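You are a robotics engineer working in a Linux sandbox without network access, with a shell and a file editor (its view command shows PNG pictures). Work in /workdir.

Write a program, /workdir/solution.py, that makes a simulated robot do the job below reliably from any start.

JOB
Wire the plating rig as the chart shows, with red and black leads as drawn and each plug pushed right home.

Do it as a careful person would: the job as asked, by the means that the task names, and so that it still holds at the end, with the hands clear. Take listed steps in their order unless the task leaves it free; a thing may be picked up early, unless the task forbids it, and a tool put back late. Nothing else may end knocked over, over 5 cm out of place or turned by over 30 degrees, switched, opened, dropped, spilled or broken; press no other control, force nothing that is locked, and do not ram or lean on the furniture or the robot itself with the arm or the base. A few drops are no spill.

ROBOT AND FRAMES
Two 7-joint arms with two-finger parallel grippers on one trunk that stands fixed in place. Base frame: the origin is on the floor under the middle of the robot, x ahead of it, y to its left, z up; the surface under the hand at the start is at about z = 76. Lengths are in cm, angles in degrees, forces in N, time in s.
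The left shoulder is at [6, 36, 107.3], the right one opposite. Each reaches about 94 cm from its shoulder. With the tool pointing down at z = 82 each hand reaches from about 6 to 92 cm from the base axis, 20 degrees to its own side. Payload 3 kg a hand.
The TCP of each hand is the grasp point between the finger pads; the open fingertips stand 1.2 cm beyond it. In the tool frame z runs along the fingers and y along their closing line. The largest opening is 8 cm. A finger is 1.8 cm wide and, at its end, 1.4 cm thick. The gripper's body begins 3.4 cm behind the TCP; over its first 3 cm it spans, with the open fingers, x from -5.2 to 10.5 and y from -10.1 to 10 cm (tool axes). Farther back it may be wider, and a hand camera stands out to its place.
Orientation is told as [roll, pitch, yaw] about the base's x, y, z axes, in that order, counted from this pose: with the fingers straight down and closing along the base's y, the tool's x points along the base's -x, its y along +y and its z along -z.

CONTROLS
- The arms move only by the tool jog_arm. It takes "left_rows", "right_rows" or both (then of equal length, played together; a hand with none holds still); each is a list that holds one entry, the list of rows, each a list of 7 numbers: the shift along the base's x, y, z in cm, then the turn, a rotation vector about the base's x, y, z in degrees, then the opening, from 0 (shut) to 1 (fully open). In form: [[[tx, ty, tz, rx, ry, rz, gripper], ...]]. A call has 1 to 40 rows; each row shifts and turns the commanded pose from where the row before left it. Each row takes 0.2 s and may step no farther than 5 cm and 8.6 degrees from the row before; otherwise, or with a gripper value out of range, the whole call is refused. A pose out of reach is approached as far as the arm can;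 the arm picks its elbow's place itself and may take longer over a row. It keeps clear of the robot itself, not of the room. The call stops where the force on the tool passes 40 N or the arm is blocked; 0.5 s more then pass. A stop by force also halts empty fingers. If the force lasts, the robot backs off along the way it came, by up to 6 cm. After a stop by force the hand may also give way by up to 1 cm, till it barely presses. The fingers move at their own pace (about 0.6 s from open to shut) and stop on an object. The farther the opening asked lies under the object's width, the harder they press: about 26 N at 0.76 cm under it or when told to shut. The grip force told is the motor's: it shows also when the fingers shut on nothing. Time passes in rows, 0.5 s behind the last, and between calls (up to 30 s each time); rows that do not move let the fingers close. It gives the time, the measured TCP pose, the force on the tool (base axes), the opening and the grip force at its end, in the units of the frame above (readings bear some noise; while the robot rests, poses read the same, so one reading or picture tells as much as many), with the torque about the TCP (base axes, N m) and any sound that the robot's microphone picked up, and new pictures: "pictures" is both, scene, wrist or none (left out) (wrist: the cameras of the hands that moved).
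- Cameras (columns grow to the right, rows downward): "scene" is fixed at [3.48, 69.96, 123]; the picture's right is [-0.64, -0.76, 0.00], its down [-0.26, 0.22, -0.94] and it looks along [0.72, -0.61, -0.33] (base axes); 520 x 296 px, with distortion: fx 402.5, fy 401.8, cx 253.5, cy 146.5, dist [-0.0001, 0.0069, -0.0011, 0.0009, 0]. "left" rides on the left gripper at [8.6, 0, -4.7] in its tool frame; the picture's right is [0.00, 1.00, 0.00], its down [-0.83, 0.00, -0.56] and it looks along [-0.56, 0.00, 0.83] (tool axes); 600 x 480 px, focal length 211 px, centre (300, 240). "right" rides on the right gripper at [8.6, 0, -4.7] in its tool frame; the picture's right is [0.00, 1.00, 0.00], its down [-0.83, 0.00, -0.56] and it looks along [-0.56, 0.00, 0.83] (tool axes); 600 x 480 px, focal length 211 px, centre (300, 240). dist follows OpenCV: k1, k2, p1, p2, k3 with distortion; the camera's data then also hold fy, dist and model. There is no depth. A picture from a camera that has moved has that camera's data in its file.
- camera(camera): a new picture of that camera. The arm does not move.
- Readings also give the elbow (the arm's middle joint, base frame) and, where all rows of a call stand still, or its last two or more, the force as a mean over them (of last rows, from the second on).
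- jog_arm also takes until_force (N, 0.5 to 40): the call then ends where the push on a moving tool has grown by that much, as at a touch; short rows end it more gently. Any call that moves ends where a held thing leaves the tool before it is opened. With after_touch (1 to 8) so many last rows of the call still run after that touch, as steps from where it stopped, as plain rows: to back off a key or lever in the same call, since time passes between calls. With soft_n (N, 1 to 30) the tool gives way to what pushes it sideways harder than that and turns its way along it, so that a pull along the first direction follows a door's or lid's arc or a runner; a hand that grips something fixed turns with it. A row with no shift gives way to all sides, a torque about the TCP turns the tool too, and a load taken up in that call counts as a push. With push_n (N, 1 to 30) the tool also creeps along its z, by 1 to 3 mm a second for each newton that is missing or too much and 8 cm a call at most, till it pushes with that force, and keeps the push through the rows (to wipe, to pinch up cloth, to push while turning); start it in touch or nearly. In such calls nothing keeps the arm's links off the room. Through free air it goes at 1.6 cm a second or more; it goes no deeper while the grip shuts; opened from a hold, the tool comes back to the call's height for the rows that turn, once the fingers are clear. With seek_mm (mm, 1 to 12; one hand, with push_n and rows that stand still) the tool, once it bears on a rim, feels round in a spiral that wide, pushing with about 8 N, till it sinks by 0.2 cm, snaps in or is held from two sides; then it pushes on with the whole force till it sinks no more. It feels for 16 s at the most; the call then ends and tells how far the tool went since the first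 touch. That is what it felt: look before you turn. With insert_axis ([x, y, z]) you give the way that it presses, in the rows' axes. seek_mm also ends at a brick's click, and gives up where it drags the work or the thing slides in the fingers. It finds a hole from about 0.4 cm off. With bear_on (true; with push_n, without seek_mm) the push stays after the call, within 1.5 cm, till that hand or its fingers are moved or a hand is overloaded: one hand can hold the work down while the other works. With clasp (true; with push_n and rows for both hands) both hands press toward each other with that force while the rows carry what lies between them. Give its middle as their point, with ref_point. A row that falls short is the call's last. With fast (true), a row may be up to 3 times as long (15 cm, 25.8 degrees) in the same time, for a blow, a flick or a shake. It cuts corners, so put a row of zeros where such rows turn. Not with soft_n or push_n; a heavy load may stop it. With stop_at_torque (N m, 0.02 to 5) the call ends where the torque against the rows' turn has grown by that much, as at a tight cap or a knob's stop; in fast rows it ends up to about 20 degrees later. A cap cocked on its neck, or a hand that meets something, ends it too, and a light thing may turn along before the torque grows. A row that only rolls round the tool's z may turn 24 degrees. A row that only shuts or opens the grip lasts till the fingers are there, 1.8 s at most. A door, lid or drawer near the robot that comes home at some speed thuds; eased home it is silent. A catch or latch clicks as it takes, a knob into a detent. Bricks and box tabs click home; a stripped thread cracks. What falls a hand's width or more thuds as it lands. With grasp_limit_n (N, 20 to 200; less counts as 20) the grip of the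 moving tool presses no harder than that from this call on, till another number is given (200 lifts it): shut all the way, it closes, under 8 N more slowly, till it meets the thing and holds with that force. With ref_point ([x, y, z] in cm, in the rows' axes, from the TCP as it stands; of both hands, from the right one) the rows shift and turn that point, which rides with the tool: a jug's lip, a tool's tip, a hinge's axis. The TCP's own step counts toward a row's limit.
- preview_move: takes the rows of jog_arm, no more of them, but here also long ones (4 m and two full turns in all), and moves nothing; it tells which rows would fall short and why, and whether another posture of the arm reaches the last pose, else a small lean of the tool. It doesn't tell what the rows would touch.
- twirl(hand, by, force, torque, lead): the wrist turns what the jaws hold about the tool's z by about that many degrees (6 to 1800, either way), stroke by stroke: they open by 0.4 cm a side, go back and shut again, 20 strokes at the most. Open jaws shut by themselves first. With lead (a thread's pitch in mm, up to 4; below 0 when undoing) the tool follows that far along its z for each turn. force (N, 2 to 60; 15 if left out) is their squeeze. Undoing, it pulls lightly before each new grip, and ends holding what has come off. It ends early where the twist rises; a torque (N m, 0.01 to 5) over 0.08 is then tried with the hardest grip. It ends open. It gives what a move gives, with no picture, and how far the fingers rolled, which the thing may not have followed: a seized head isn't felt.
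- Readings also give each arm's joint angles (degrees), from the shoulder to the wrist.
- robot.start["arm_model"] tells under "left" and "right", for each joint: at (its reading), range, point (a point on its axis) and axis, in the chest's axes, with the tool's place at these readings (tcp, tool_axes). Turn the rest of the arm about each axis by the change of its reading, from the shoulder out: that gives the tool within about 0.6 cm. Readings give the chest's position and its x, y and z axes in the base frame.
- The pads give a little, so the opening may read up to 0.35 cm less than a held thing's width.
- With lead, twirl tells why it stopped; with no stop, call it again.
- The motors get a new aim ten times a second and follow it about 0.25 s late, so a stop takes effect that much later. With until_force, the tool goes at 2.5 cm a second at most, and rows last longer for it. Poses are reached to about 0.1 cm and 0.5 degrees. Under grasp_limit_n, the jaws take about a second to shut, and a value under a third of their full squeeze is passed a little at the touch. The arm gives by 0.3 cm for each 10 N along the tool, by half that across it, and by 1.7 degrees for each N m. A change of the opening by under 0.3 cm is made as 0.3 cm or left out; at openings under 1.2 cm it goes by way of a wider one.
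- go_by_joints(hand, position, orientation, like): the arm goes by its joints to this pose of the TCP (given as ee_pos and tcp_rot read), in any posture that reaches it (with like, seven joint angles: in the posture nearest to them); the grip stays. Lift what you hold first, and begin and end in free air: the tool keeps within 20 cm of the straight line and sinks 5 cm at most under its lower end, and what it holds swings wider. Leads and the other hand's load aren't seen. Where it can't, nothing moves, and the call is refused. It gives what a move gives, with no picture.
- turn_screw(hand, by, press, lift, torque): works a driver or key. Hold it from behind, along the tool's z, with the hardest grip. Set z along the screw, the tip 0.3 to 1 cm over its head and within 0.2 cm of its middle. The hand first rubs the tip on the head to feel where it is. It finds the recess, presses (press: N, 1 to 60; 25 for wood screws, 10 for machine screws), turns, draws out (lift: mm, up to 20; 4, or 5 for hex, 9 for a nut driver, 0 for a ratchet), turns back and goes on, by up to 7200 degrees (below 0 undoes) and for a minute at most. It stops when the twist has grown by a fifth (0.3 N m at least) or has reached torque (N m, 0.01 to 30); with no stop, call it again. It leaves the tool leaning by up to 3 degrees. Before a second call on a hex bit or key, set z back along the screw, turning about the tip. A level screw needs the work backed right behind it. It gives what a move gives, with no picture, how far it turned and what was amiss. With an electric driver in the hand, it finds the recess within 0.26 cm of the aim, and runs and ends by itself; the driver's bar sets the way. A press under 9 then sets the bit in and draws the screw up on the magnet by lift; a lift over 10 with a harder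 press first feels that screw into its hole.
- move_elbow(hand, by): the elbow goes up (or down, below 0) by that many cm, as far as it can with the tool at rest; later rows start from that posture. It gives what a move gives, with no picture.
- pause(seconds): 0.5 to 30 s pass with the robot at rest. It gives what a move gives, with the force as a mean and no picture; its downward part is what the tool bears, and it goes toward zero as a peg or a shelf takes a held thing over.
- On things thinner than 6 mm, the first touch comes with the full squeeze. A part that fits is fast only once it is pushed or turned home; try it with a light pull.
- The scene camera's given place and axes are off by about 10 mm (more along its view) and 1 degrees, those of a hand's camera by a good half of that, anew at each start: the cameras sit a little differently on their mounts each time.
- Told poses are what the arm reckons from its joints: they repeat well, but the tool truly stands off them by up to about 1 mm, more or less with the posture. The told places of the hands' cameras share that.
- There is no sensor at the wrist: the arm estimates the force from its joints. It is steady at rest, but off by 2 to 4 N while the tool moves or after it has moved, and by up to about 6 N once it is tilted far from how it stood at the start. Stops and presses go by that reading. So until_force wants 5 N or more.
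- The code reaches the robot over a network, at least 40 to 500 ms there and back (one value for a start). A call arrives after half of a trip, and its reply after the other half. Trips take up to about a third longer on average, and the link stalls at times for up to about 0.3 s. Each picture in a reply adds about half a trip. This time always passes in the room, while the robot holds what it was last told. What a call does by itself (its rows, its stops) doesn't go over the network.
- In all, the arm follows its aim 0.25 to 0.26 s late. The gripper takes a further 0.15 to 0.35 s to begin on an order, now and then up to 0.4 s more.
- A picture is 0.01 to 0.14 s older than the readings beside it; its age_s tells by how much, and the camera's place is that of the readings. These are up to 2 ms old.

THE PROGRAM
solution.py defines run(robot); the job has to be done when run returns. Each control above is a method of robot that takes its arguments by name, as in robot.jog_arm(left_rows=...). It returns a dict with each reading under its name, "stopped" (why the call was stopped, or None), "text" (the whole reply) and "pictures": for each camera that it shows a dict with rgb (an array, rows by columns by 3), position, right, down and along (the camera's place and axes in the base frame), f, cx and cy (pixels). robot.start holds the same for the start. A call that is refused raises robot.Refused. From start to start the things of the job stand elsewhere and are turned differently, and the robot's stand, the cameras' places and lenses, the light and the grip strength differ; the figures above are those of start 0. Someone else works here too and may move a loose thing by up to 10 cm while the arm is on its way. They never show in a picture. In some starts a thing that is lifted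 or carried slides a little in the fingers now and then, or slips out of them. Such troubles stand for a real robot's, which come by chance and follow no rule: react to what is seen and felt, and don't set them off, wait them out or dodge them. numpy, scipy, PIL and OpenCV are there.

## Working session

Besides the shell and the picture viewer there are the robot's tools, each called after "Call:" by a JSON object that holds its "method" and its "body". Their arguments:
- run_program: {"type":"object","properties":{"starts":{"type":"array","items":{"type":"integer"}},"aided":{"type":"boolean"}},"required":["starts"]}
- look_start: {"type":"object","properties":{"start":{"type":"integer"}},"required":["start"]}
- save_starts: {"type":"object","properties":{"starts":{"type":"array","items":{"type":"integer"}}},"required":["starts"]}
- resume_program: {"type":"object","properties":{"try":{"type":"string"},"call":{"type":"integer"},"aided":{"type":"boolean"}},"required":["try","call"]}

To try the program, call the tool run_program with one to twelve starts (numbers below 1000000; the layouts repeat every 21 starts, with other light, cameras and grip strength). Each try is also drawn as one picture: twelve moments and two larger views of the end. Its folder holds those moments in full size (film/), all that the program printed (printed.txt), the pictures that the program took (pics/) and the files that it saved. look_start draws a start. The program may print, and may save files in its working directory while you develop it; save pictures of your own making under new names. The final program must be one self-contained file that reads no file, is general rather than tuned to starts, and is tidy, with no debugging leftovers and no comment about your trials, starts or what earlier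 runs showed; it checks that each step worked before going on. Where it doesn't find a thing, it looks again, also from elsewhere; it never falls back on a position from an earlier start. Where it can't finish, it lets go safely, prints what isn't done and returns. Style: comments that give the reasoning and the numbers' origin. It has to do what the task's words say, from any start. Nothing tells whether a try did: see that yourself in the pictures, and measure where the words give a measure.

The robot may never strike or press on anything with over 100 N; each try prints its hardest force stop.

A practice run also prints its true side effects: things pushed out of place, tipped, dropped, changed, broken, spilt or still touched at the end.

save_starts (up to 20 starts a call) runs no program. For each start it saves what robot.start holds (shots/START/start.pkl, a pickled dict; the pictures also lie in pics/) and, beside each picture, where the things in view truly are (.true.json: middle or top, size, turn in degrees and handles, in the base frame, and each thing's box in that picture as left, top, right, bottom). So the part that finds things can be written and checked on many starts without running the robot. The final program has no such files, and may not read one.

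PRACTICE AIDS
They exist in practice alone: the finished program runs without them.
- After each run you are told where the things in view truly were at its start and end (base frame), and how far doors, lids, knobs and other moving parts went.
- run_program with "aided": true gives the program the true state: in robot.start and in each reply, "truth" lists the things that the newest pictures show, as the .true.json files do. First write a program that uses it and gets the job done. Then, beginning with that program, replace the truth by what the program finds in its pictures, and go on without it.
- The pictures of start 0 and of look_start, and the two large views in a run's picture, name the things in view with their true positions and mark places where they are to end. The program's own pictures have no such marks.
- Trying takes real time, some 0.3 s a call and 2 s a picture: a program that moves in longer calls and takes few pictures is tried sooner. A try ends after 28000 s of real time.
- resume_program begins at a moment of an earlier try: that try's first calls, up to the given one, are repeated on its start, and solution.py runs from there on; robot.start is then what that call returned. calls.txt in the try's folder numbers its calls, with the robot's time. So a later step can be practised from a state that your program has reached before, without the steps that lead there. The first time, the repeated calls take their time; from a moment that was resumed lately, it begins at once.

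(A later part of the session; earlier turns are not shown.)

Call:
{"method": "run_program", "body": {"starts": [1019,1020,1021,1022,1023,1024,1025,1026,1027,1028]}}

```text
start 1019: the program ran to its end; ended at 1015 s after 460 calls; force stops 0; side effects: none; picture: runs/033_start1019/film.png
truly, at the start (base frame, cm): red lead middle [61.9, -9.2, 76.3]; red plug middle [61.4, 11.0, 76.6], turned -179.0 degrees; red plug middle [62.6, -29.4, 76.6], turned 2.0 degrees; black lead middle [75.3, 3.0, 76.3]; black plug middle [74.6, 23.2, 76.6], turned 179.0 degrees; black plug middle [75.8, -17.2, 76.6], turned 7.0 degrees; red lead middle [65.0, 0.3, 76.3]; red plug middle [63.0, 20.4, 76.6], turned -175.0 degrees; red plug middle [67.3, -19.8, 76.6], turned 7.0 degrees; black lead middle [70.7, 4.5, 76.3]; black plug middle [70.3, 24.7, 76.6], turned 173.0 degrees; black plug middle [71.1, -15.7, 76.6], turned 10.0 degrees; red lead middle [72.8, -7.1, 76.4]; red plug middle [65.2, 11.0, 76.6], turned -141.0 degrees; red plug middle [74.2, -27.0, 76.6], turned -1.0 degrees
truly, at the end (base frame, cm): red lead middle [68.6, 12.9, 77.9]; red plug middle [77.7, 24.8, 79.8], turned -90.0 degrees; red plug middle [77.8, 1.5, 79.8], turned -92.0 degrees; black lead middle [67.1, -19.8, 77.9]; black plug middle [77.8, -13.3, 79.8], turned -89.0 degrees; black plug middle [77.8, -26.1, 79.8], turned -95.0 degrees; red lead middle [66.9, 16.2, 78.0]; red plug middle [77.7, 20.2, 79.8], turned -91.0 degrees; red plug middle [77.8, 13.3, 79.8], turned -105.0 degrees; black lead middle [67.6, -0.2, 77.9]; black plug middle [77.7, 8.7, 79.8], turned -88.0 degrees; black plug middle [77.7, -8.7, 79.8], turned 98.0 degrees; red lead middle [67.7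, -12.0, 78.3]; red plug middle [77.8, -3.1, 79.8], turned -91.0 degrees; red plug middle [77.8, -21.5, 79.8], turned -90.0 degrees
truly, parts that move: right wing nut turns from 0 (shut) to 1440 (open) degrees: -0 at the start, -0 to -0 on the way, -0 at the end; caliper jaw slides from 0 (shut) to 130 (open) mm: -0 at the start, -0 to -0 on the way, -0 at the end; left wing nut turns from 0 (shut) to 1440 (open) degrees: -0 at the start, -0 to -0 on the way, -0 at the end
done: all five leads are plugged in as the chart shows
troubles 0 rakes 2 relays 3 snaps 10 thuds 0 untwist 2 repush 0

start 1020: the program ran to its end; ended at 939 s after 454 calls; force stops 0; side effects: none; picture: runs/033_start1020/film.png
truly, at the start (base frame, cm): red lead middle [62.3, 3.2, 76.3]; red plug middle [61.8, 23.4, 76.6], turned 1.0 degrees; red plug middle [62.2, -17.0, 76.7], turned 177.0 degrees; black lead middle [66.8, 9.4, 76.4]; black plug middle [67.6, 29.6, 76.6], turned -3.0 degrees; black plug middle [65.3, -10.8, 76.6], turned 177.0 degrees; red lead middle [67.6, -1.9, 76.3]; red plug middle [68.7, 18.3, 76.6], turned 177.0 degrees; red plug middle [66.6, -22.1, 76.6], turned -2.0 degrees; black lead middle [69.7, 6.0, 76.5]; black plug middle [70.9, 25.9, 76.6], turned 1.0 degrees; black plug middle [62.2, -12.1, 77.2], turned 146.0 degrees; red lead middle [72.7, -4.4, 76.3]; red plug middle [74.1, 15.7, 76.6], turned 176.0 degrees; red plug middle [71.5, -24.6, 76.6], turned -5.0 degrees; caliper jaw middle [86.1, -34.3, 77.0], slid to -0.0 (shut 0.0, open 13.0)
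truly, at the end (base frame, cm): red lead middle [67.0, 21.6, 77.9]; red plug middle [77.8, 25.1, 79.8], turned -38.0 degrees; red plug middle [77.9, 18.2, 79.8], turned 91.0 degrees; black lead middle [67.9, 4.9, 77.8]; black plug middle [77.9, 13.6, 79.8], turned 90.0 degrees; black plug middle [78.0, -3.8, 79.8], turned 91.0 degrees; red lead middle [68.7, 17.9, 77.9]; red plug middle [77.8, 29.7, 79.8], turned -89.0 degrees; red plug middle [77.9, 6.4, 79.8], turned -101.0 degrees; black lead middle [67.5, -14.9, 77.9]; black plug middle [78.1, -8.4, 79.8], turned -88.0 degrees; black plug middle [78.2, -21.2, 79.8], turned 99.0 degrees; red lead middle [68.0, -7.6, 77.8]; red plug middle [78.0, 1.8, 79.8], turned -87.0 degrees; red plug middle [78.1, -16.6, 79.8], turned 93.0 degrees
truly, parts that move: caliper jaw slides from 0 (shut) to 130 (open) mm: -0 at the start, -0 to -0 on the way, -0 at the end
done: all five leads are plugged in as the chart shows
troubles 0 rakes 3 relays 2 snaps 10 thuds 0 untwist 2 repush 2

start 1021: the program ran to its end; ended at 1008 s after 466 calls; force stops 0; side effects: none; picture: runs/033_start1021/film.png
truly, at the start (base frame, cm): red lead middle [62.9, -14.5, 76.3]; red plug middle [61.7, 5.7, 76.6], turned -177.0 degrees; red plug middle [64.2, -34.6, 76.6], turned 4.0 degrees; black lead middle [65.0, 6.4, 76.3]; black plug middle [65.3, 26.6, 76.6], turned 175.0 degrees; black plug middle [64.7, -13.8, 76.6], turned 3.0 degrees; red lead middle [69.4, -12.7, 76.3]; red plug middle [68.7, 7.5, 76.6], turned -178.0 degrees; red plug middle [70.4, -32.9, 76.6], turned 4.0 degrees; black lead middle [70.6, -3.2, 76.3]; black plug middle [70.4, 17.0, 76.6], turned 1.0 degrees; black plug middle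 [71.6, -23.3, 76.6], turned -173.0 degrees; red lead middle [74.4, -12.9, 76.3]; red plug middle [74.4, 7.3, 76.6], turned 180.0 degrees; red plug middle [74.5, -33.1, 76.6], turned 1.0 degrees; wiring chart middle [94.2, 19.5, 89.6], turned -90.0 degrees
truly, at the end (base frame, cm): red lead middle [66.9, 11.2, 77.9]; red plug middle [77.7, 15.2, 79.8], turned -88.0 degrees; red plug middle [77.7, 8.3, 79.8], turned -100.0 degrees; black lead middle [67.6, -5.1, 77.8]; black plug middle [77.7, 3.7, 79.8], turned -89.0 degrees; black plug middle [77.7, -13.7, 79.8], turned -97.0 degrees; red lead middle [68.6, 7.9, 77.9]; red plug middle [77.7, 19.8, 79.8], turned -90.0 degrees; red plug middle [77.7, -3.5, 79.8], turned 94.0 degrees; black lead middle [67.2, -24.8, 78.1]; black plug middle [77.7, -18.3, 79.8], turned 90.0 degrees; black plug middle [77.8, -31.1, 79.8], turned 90.0 degrees; red lead middle [67.7, -17.5, 77.8]; red plug middle [77.7, -8.1, 79.8], turned -89.0 degrees; red plug middle [77.8, -26.5, 79.8], turned -91.0 degrees
truly, parts that move: right wing nut turns from 0 (shut) to 1440 (open) degrees: -0 at the start, -0 to -0 on the way, -0 at the end; washer on the stud slides from 0 (shut) to 7 (open) mm: 0 at the start, 0 to 0 on the way, 0 at the end; caliper jaw slides from 0 (shut) to 130 (open) mm: -0 at the start, -0 to -0 on the way, -0 at the end; left wing nut turns from 0 (shut) to 1440 (open) degrees: -0 at the start, -0 to -0 on the way, -0 at the end
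done: all five leads are plugged in as the chart shows
troubles 0 rakes 4 relays 3 snaps 10 thuds 0 untwist 1 repush 0

start 1022: the program ran to its end; ended at 1002 s after 487 calls; force stops 0; side effects: none; picture: runs/033_start1022/film.png
truly, at the start (base frame, cm): red lead middle [65.3, 1.4, 76.5]; red plug middle [76.6, 16.6, 76.8], turned 130.0 degrees; red plug middle [62.6, -17.9, 76.6], turned -2.0 degrees; black lead middle [64.4, 16.9, 76.3]; black plug middle [62.6, 37.0, 76.6], turned -177.0 degrees; black plug middle [63.9, -3.1, 76.6], turned -12.0 degrees; red lead middle [67.2, -0.5, 76.3]; red plug middle [68.5, 19.7, 76.6], turned 175.0 degrees; red plug middle [65.8, -20.6, 76.6], turned -3.0 degrees; black lead middle [73.5, 11.8, 76.3]; black plug middle [76.2, 31.7, 76.6], turned 178.0 degrees; black plug middle [72.8, -8.1, 76.6], turned 149.0 degrees; red lead middle [74.5, 4.0, 76.3]; red plug middle [74.3, 24.2, 76.7], turned -165.0 degrees; red plug middle [74.6, -16.2, 76.6], turned 1.0 degrees; wiring chart middle [94.2, 34.5, 89.6], turned -90.0 degrees
truly, at the end (base frame, cm): red lead middle [68.9, -3.0, 78.1]; red plug middle [78.8, 6.7, 79.8], turned -88.0 degrees; red plug middle [79.3, -11.7, 79.8], turned -91.0 degrees; black lead middle [68.5, 9.4, 77.9]; black plug middle [78.5, 18.5, 79.8], turned -85.0 degrees; black plug middle [78.9, 1.1, 79.8], turned 97.0 degrees; red lead middle [67.3, 26.1, 78.2]; red plug middle [78.2, 30.0, 79.8], turned -90.0 degrees; red plug middle [78.3, 23.1, 79.8], turned -88.0 degrees; black lead middle [68.6, -10.1, 77.9]; black plug middle [79.0, -3.5, 79.8], turned -86.0 degrees; black plug middle [79.4, -16.3, 79.8], turned 93.0 degrees; red lead middle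 [69.1, 22.6, 78.1]; red plug middle [78.0, 34.6, 79.8], turned -87.0 degrees; red plug middle [78.7, 11.3, 79.8], turned 99.0 degrees
truly, parts that move: caliper jaw slides from 0 (shut) to 130 (open) mm: -0 at the start, -0 to -0 on the way, -0 at the end
done: all five leads are plugged in as the chart shows
troubles 0 rakes 9 relays 1 snaps 10 thuds 0 untwist 1 repush 1

start 1023: the program ran to its end; ended at 940 s after 445 calls; force stops 0; side effects: none; picture: runs/033_start1023/film.png
truly, at the start (base frame, cm): red lead middle [62.9, -7.0, 76.3]; red plug middle [63.3, 13.2, 76.6], turned 179.0 degrees; red plug middle [62.8, -27.2, 76.6], turned 0.0 degrees; black lead middle [67.9, 8.6, 76.3]; black plug middle [69.7, 28.8, 76.6], turned 175.0 degrees; black plug middle [66.2, -11.5, 76.6], turned -5.0 degrees; red lead middle [68.1, -1.1, 76.4]; red plug middle [67.2, 19.0, 76.6], turned -175.0 degrees; red plug middle [68.7, -21.3, 76.6], turned 1.0 degrees; black lead middle [73.7, 2.2, 76.3]; black plug middle [75.9, 22.3, 76.6], turned 172.0 degrees; black plug middle [72.2, -18.0, 76.6], turned -5.0 degrees; red lead middle [74.9, -10.1, 76.3]; red plug middle [77.5, 9.9, 76.6], turned -6.0 degrees; red plug middle [72.5, -30.2, 76.6], turned 175.0 degrees; wiring chart middle [94.2, 24.5, 89.6], turned -90.0 degrees
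truly, at the end (base frame, cm): red lead middle [67.0, 16.1, 78.0]; red plug middle [77.9, 13.3, 79.8], turned -91.0 degrees; black lead middle [67.7, -0.1, 77.9]; black plug middle [77.9, 8.7, 79.8], turned -89.0 degrees; black plug middle [77.8, -8.7, 79.8], turned 101.0 degrees; red lead middle [68.7, 12.8, 78.0]; red plug middle [77.8, 1.5, 79.8], turned -93.0 degrees; black lead middle [67.2, -19.7, 77.9]; black plug middle [77.8, -13.3, 79.8], turned -86.0 degrees; black plug middle [77.8, -26.1, 79.8], turned 91.0 degrees; red lead middle [67.8, -12.5, 77.8]; red plug middle [77.8, -3.1, 79.8], turned -89.0 degrees; red plug middle [77.8, -21.5, 79.8], turned -97.0 degrees
truly, parts that move: caliper jaw slides from 0 (shut) to 130 (open) mm: -0 at the start, -0 to -0 on the way, -0 at the end
done: all five leads are plugged in as the chart shows
troubles 0 rakes 4 relays 1 snaps 10 thuds 0 untwist 2 repush 1

start 1024: the program ran to its end; ended at 990 s after 441 calls; force stops 0; side effects: none; picture: runs/033_start1024/film.png
truly, at the start (base frame, cm): red lead middle [63.4, -5.3, 76.3]; red plug middle [62.9, 14.9, 76.6], turned -179.0 degrees; red plug middle [64.1, -25.5, 76.6], turned 2.0 degrees; black lead middle [64.9, 7.7, 76.3]; black plug middle [64.0, 27.9, 76.6], turned 179.0 degrees; black plug middle [65.7, -12.5, 76.6], turned 5.0 degrees; red lead middle [67.7, -1.0, 76.3]; red plug middle [67.8, 19.2, 76.6], turned 179.0 degrees; red plug middle [67.8, -21.2, 76.6], turned 0.0 degrees; black lead middle [72.6, 7.9, 76.3]; black plug middle [74.4, 28.0, 76.6], turned 171.0 degrees; black plug middle [70.9, -12.3, 76.6], turned -1.0 degrees; red lead middle [73.8, -6.1, 76.3]; red plug middle [76.0, 14.0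, 76.6], turned 173.0 degrees; red plug middle [71.7, -26.2, 76.6], turned -6.0 degrees; wiring chart middle [94.2, 29.5, 89.6], turned -90.0 degrees
truly, at the end (base frame, cm): red lead middle [66.9, 21.5, 78.0]; red plug middle [77.8, 25.2, 79.8], turned -92.0 degrees; red plug middle [77.8, 18.3, 79.8], turned 93.0 degrees; black lead middle [67.6, 4.8, 77.9]; black plug middle [77.8, 13.7, 79.8], turned -89.0 degrees; black plug middle [77.8, -3.7, 79.8], turned -98.0 degrees; red lead middle [68.6, 17.9, 78.0]; red plug middle [77.8, 29.8, 79.8], turned -89.0 degrees; red plug middle [77.8, 6.5, 79.8], turned -94.0 degrees; black lead middle [67.1, -14.9, 77.9]; black plug middle [77.7, -8.3, 79.8], turned -89.0 degrees; black plug middle [77.8, -21.1, 79.8], turned 92.0 degrees; red lead middle [67.7, -7.5, 77.8]; red plug middle [77.8, 1.9, 79.8], turned -89.0 degrees; red plug middle [77.8, -16.5, 79.8], turned -93.0 degrees
truly, parts that move: caliper jaw slides from 0 (shut) to 130 (open) mm: -0 at the start, -0 to -0 on the way, -0 at the end
done: all five leads are plugged in as the chart shows
troubles 0 rakes 3 relays 2 snaps 10 thuds 0 untwist 2 repush 0

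start 1025: the program ran to its end; ended at 1196 s after 472 calls; force stops 0; side effects: none; picture: runs/033_start1025/film.png
truly, at the start (base frame, cm): red lead middle [62.8, -8.9, 76.3]; red plug middle [62.1, 11.3, 76.6], turned -178.0 degrees; red plug middle [63.7, -29.1, 76.6], turned 3.0 degrees; black lead middle [64.7, 4.8, 76.3]; black plug middle [64.3, 25.0, 76.6], turned 177.0 degrees; black plug middle [65.0, -15.4, 76.6], turned 4.0 degrees; red lead middle [69.9, -10.2, 76.3]; red plug middle [69.1, 10.0, 76.6], turned -178.0 degrees; red plug middle [71.1, -30.4, 76.6], turned 3.0 degrees; black lead middle [70.9, 5.6, 76.3]; black plug middle [71.0, 25.8, 76.6], turned 172.0 degrees; black plug middle [71.8, -14.6, 76.6], turned 26.0 degrees; red lead middle [75.6, -7.0, 76.3]; red plug middle [75.0, 13.2, 76.6], turned -179.0 degrees; red plug middle [76.3, -27.2, 76.6], turned 2.0 degrees; plating rig middle [82.8, -2.0, 81.1], turned -90.0 degrees
truly, at the end (base frame, cm): red lead middle [67.1, 16.1, 77.9]; red plug middle [77.9, 20.1, 79.8], turned -84.0 degrees; red plug middle [78.0, 13.2, 79.8], turned 94.0 degrees; black lead middle [67.8, -0.6, 78.0]; black plug middle [78.0, 8.6, 79.8], turned -89.0 degrees; black plug middle [78.1, -8.8, 79.8], turned -90.0 degrees; red lead middle [68.7, 12.8, 78.2]; red plug middle [77.8, 24.7, 79.8], turned -89.0 degrees; red plug middle [78.1, 1.4, 79.8], turned -90.0 degrees; black lead middle [67.7, -19.7, 78.0]; black plug middle [78.2, -13.4, 79.8], turned 90.0 degrees; black plug middle [78.3, -26.2, 79.8], turned 91.0 degrees; red lead middle [68.1, -12.6, 77.8]; red plug middle [78.1, -3.2, 79.8], turned -88.0 degrees; red plug middle [78.3, -21.6, 79.8], turned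 -99.0 degrees
truly, parts that move: caliper jaw slides from 0 (shut) to 130 (open) mm: -0 at the start, -0 to -0 on the way, -0 at the end
done: all five leads are plugged in as the chart shows
troubles 0 rakes 5 relays 1 snaps 10 thuds 0 untwist 2 repush 4

start 1026: the program ran to its end; ended at 1041 s after 484 calls; force stops 0; side effects: none; picture: runs/033_start1026/film.png
truly, at the start (base frame, cm): red lead middle [61.6, 1.7, 76.3]; red plug middle [61.9, 21.9, 76.6], turned 179.0 degrees; red plug middle [61.4, -18.5, 76.6], turned 0.0 degrees; black lead middle [64.1, 16.1, 76.3]; black plug middle [62.9, 36.2, 76.6], turned -177.0 degrees; black plug middle [65.5, -4.1, 76.6], turned 4.0 degrees; red lead middle [68.6, -1.0, 76.3]; red plug middle [64.8, 18.6, 76.6], turned -162.0 degrees; red plug middle [69.3, -21.2, 76.6], turned 0.0 degrees; black lead middle [70.2, 12.3, 76.3]; black plug middle [69.3, 32.4, 76.6], turned 175.0 degrees; black plug middle [71.0, -7.9, 76.6], turned 15.0 degrees; red lead middle [73.6, 1.2, 76.3]; red plug middle [74.6, 21.4, 76.6], turned 177.0 degrees; red plug middle [72.7, -19.0, 76.6], turned -2.0 degrees
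truly, at the end (base frame, cm): red lead middle [68.6, 22.9, 78.1]; red plug middle [77.8, 11.5, 79.8], turned -93.0 degrees; black lead middle [67.6, 9.8, 77.9]; black plug middle [77.8, 18.7, 79.8], turned -88.0 degrees; black plug middle [77.8, 1.3, 79.8], turned 93.0 degrees; red lead middle [66.9, 26.3, 77.9]; red plug middle [77.8, 30.2, 79.8], turned -85.0 degrees; red plug middle [77.8, 23.3, 79.8], turned 95.0 degrees; black lead middle [67.3, -9.6, 78.2]; black plug middle [77.8, -3.3, 79.8], turned 90.0 degrees; black plug middle [77.9, -16.1, 79.8], turned 90.0 degrees; red lead middle [67.8, -2.5, 77.8]; red plug middle [77.8, 6.9, 79.8], turned -89.0 degrees; red plug middle [77.8, -11.5, 79.8], turned -92.0 degrees
truly, parts that move: caliper jaw slides from 0 (shut) to 130 (open) mm: -0 at the start, -0 to -0 on the way, -0 at the end
done: all five leads are plugged in as the chart shows
troubles 0 rakes 3 relays 2 snaps 10 thuds 0 untwist 3 repush 2

start 1027: the program ran to its end; ended at 972 s after 454 calls; force stops 0; side effects: none; picture: runs/033_start1027/film.png
truly, at the start (base frame, cm): red lead middle [61.6, -6.2, 76.3]; red plug middle [62.0, 14.0, 76.6], turned 179.0 degrees; red plug middle [61.5, -26.4, 76.6], turned 0.0 degrees; black lead middle [64.1, 4.4, 76.3]; black plug middle [63.0, 24.6, 76.6], turned 179.0 degrees; black plug middle [65.2, -15.8, 76.6], turned 7.0 degrees; red lead middle [70.1, -4.4, 76.3]; red plug middle [69.3, 15.8, 76.6], turned -178.0 degrees; red plug middle [71.0, -24.6, 76.6], turned 3.0 degrees; black lead middle [73.0, 7.5, 76.3]; black plug middle [74.2, 27.6, 76.6], turned 173.0 degrees; black plug middle [71.9, -12.7, 76.6], turned 0.0 degrees; red lead middle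 [75.3, -5.1, 76.3]; red plug middle [76.2, 15.1, 76.6], turned 177.0 degrees; red plug middle [74.5, -25.2, 76.6], turned -2.0 degrees; wiring chart middle [94.2, 29.5, 89.6], turned -90.0 degrees
truly, at the end (base frame, cm): red lead middle [66.9, 21.2, 78.0]; red plug middle [77.8, 25.2, 79.8], turned -89.0 degrees; red plug middle [77.8, 18.3, 79.8], turned 82.0 degrees; black lead middle [67.6, 4.8, 77.9]; black plug middle [77.8, 13.7, 79.8], turned -89.0 degrees; black plug middle [77.8, -3.7, 79.8], turned 100.0 degrees; red lead middle [68.7, 18.0, 77.9]; red plug middle [77.8, 29.8, 79.8], turned -87.0 degrees; red plug middle [77.8, 6.5, 79.8], turned 135.0 degrees; black lead middle [67.1, -15.1, 78.1]; black plug middle [77.8, -8.3, 79.8], turned -90.0 degrees; black plug middle [77.8, -21.1, 79.8], turned -90.0 degrees; red lead middle [67.8, -7.5, 77.9]; red plug middle [77.8, 1.9, 79.8], turned -89.0 degrees; red plug middle [77.8, -16.5, 79.8], turned 102.0 degrees
truly, parts that move: caliper jaw slides from 0 (shut) to 130 (open) mm: -0 at the start, -0 to -0 on the way, -0 at the end
done: all five leads are plugged in as the chart shows
troubles 0 rakes 3 relays 3 snaps 10 thuds 0 untwist 2 repush 0

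start 1028: the program ran to its end; ended at 1074 s after 468 calls; force stops 0; side effects: none; picture: runs/033_start1028/film.png
truly, at the start (base frame, cm): red lead middle [62.3, -12.0, 76.3]; red plug middle [62.9, 8.2, 76.6], turned 178.0 degrees; red plug middle [61.9, -32.2, 76.6], turned -1.0 degrees; black lead middle [65.7, -5.2, 76.3]; black plug middle [66.0, 15.0, 76.6], turned 175.0 degrees; black plug middle [65.4, -25.4, 76.6], turned 3.0 degrees; red lead middle [75.1, -0.7, 76.4]; red plug middle [75.1, 19.5, 76.6], turned -180.0 degrees; red plug middle [76.7, -20.8, 76.6], turned 7.0 degrees; black lead middle [71.7, -4.0, 76.3]; black plug middle [71.7, 16.2, 76.6], turned 176.0 degrees; black plug middle [71.7, -24.2, 76.6], turned 4.0 degrees; red lead middle [75.4, -9.8, 76.3]; red plug middle [76.3, 10.0, 76.6], turned -171.0 degrees; red plug middle [74.8, -29.6, 76.6], turned 12.0 degrees
truly, at the end (base frame, cm): red lead middle [67.1, 11.1, 78.0]; red plug middle [78.0, 15.2, 79.8], turned -90.0 degrees; red plug middle [77.9, 8.3, 79.8], turned -90.0 degrees; black lead middle [67.6, -5.3, 78.0]; black plug middle [77.9, 3.7, 79.8], turned -90.0 degrees; black plug middle [77.8, -13.7, 79.8], turned -91.0 degrees; red lead middle [68.7, 8.1, 78.3]; red plug middle [78.0, 19.8, 79.8], turned 88.0 degrees; red plug middle [77.9, -3.5, 79.8], turned 90.0 degrees; black lead middle [67.1, -25.0, 78.2]; black plug middle [77.8, -18.3, 79.8], turned -90.0 degrees; black plug middle [77.8, -31.1, 79.8], turned -90.0 degrees; red lead middle [67.8, -17.4, 77.8]; red plug middle [77.9, -8.1, 79.8], turned -90.0 degrees; red plug middle [77.8, -26.5, 79.8], turned -92.0 degrees
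truly, parts that move: caliper jaw slides from 0 (shut) to 130 (open) mm: -0 at the start, -0 to -0 on the way, -0 at the end
done: all five leads are plugged in as the chart shows
troubles 0 rakes 3 relays 2 snaps 10 thuds 0 untwist 2 repush 2
```

View /workdir/runs/033_start1022/film.png

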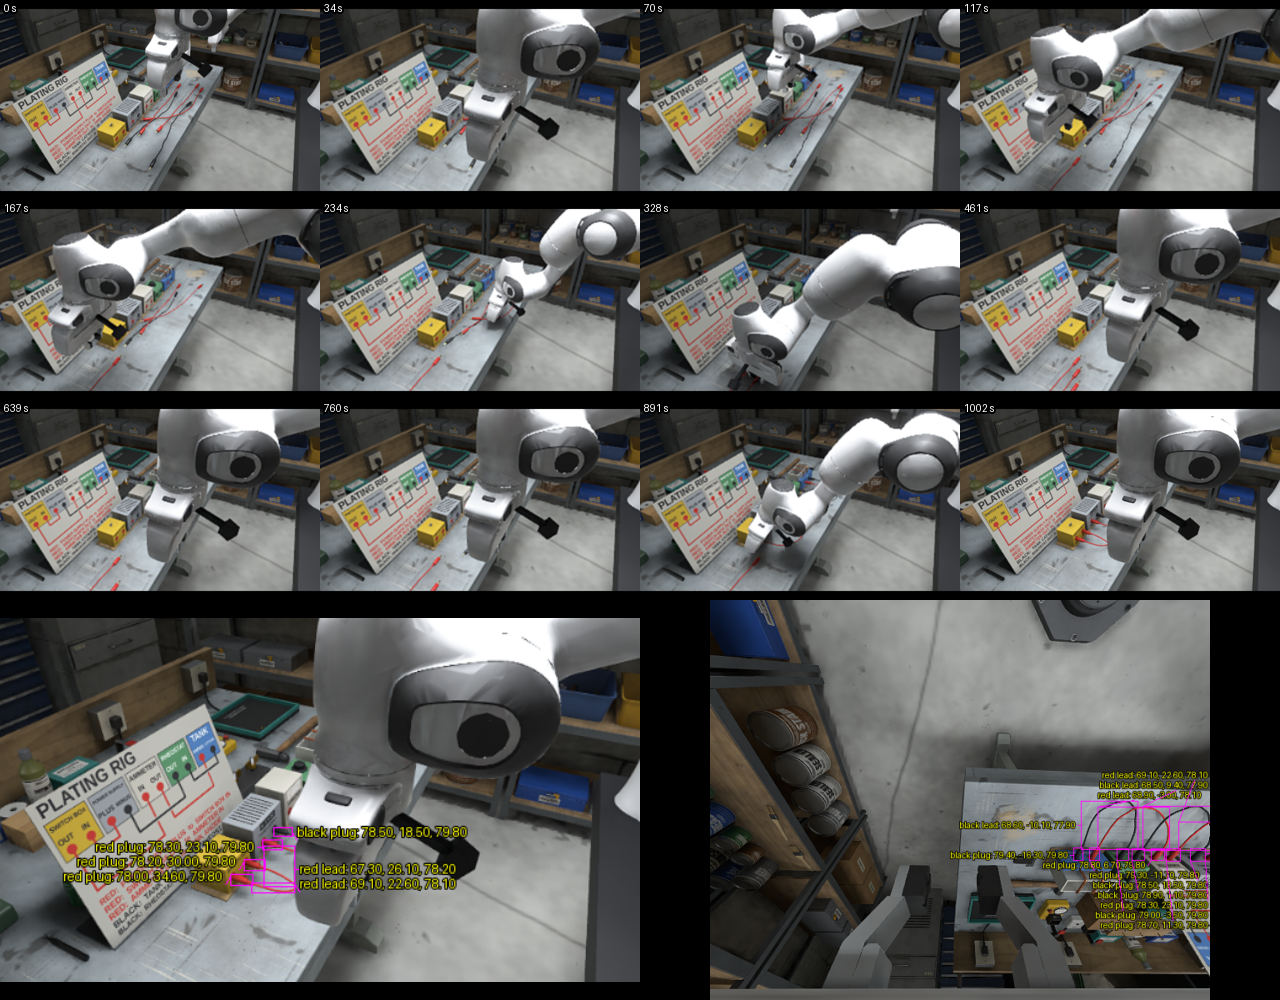

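```bash
cd /workdir; ls runs/033_start1022/pics | head -20; ls runs/033_start1022/film; awk 'length>100{n++} length>104{m++} END{print n,m}' src/*.py; awk 'length>100{print FILENAME":"FNR": "length}' src/*.py; ls *.png dev/*.png 2>/dev/null
```

```text
000_left.json
000_left.png
000_right.json
000_right.png
000_scene.json
000_scene.png
004_right.json
004_right.png
006_right.json
006_right.png
009_right.json
009_right.png
012_right.json
012_right.png
016_left.json
016_left.png
019_left.json
019_left.png
021_left.json
021_left.png
00_0s.png
01_34s.png
02_70s.png
03_117s.png
04_167s.png
05_234s.png
06_328s.png
07_461s.png
08_639s.png
09_760s.png
10_891s.png
11_1002s.png
22 7
src/p1_hand.py:34: 103
src/p2_rig.py:32: 104
src/p2_rig.py:91: 108
src/p2_rig.py:107: 107
src/p2_rig.py:119: 101
src/p3_leads.py:29: 101
src/p3_leads.py:75: 104
src/p4_grips.py:84: 102
src/p5_job.py:139: 101
src/p5_job.py:198: 102
src/p5_job.py:339: 101
src/p5_job.py:366: 102
src/p5_job.py:377: 103
src/p5_job.py:383: 113
src/p5_job.py:402: 102
src/p5_job.py:418: 109
src/p5_job.py:431: 107
src/p5_job.py:436: 110
src/p5_job.py:468: 105
src/p5_job.py:496: 104
src/p5_job.py:534: 102
src/p5_job.py:558: 103
dev/a.png
dev/b.png
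dev/c.png
```

```bash
cd /workdir && python3 - <<'E'
import cv2,numpy as np,glob
out=[]
for s in (1019,1022,1025,1028):
    im=cv2.imread(f'runs/033_start{s}/pics/000_scene.png')
    c=im[60:296,0:260]
    out.append(cv2.resize(c,None,fx=2.6,fy=2.6,interpolation=cv2.INTER_CUBIC))
cv2.imwrite('dev/a.png',np.vstack([np.hstack(out[:2]),np.hstack(out[2:])]))
E
```

```text
(no output)
```

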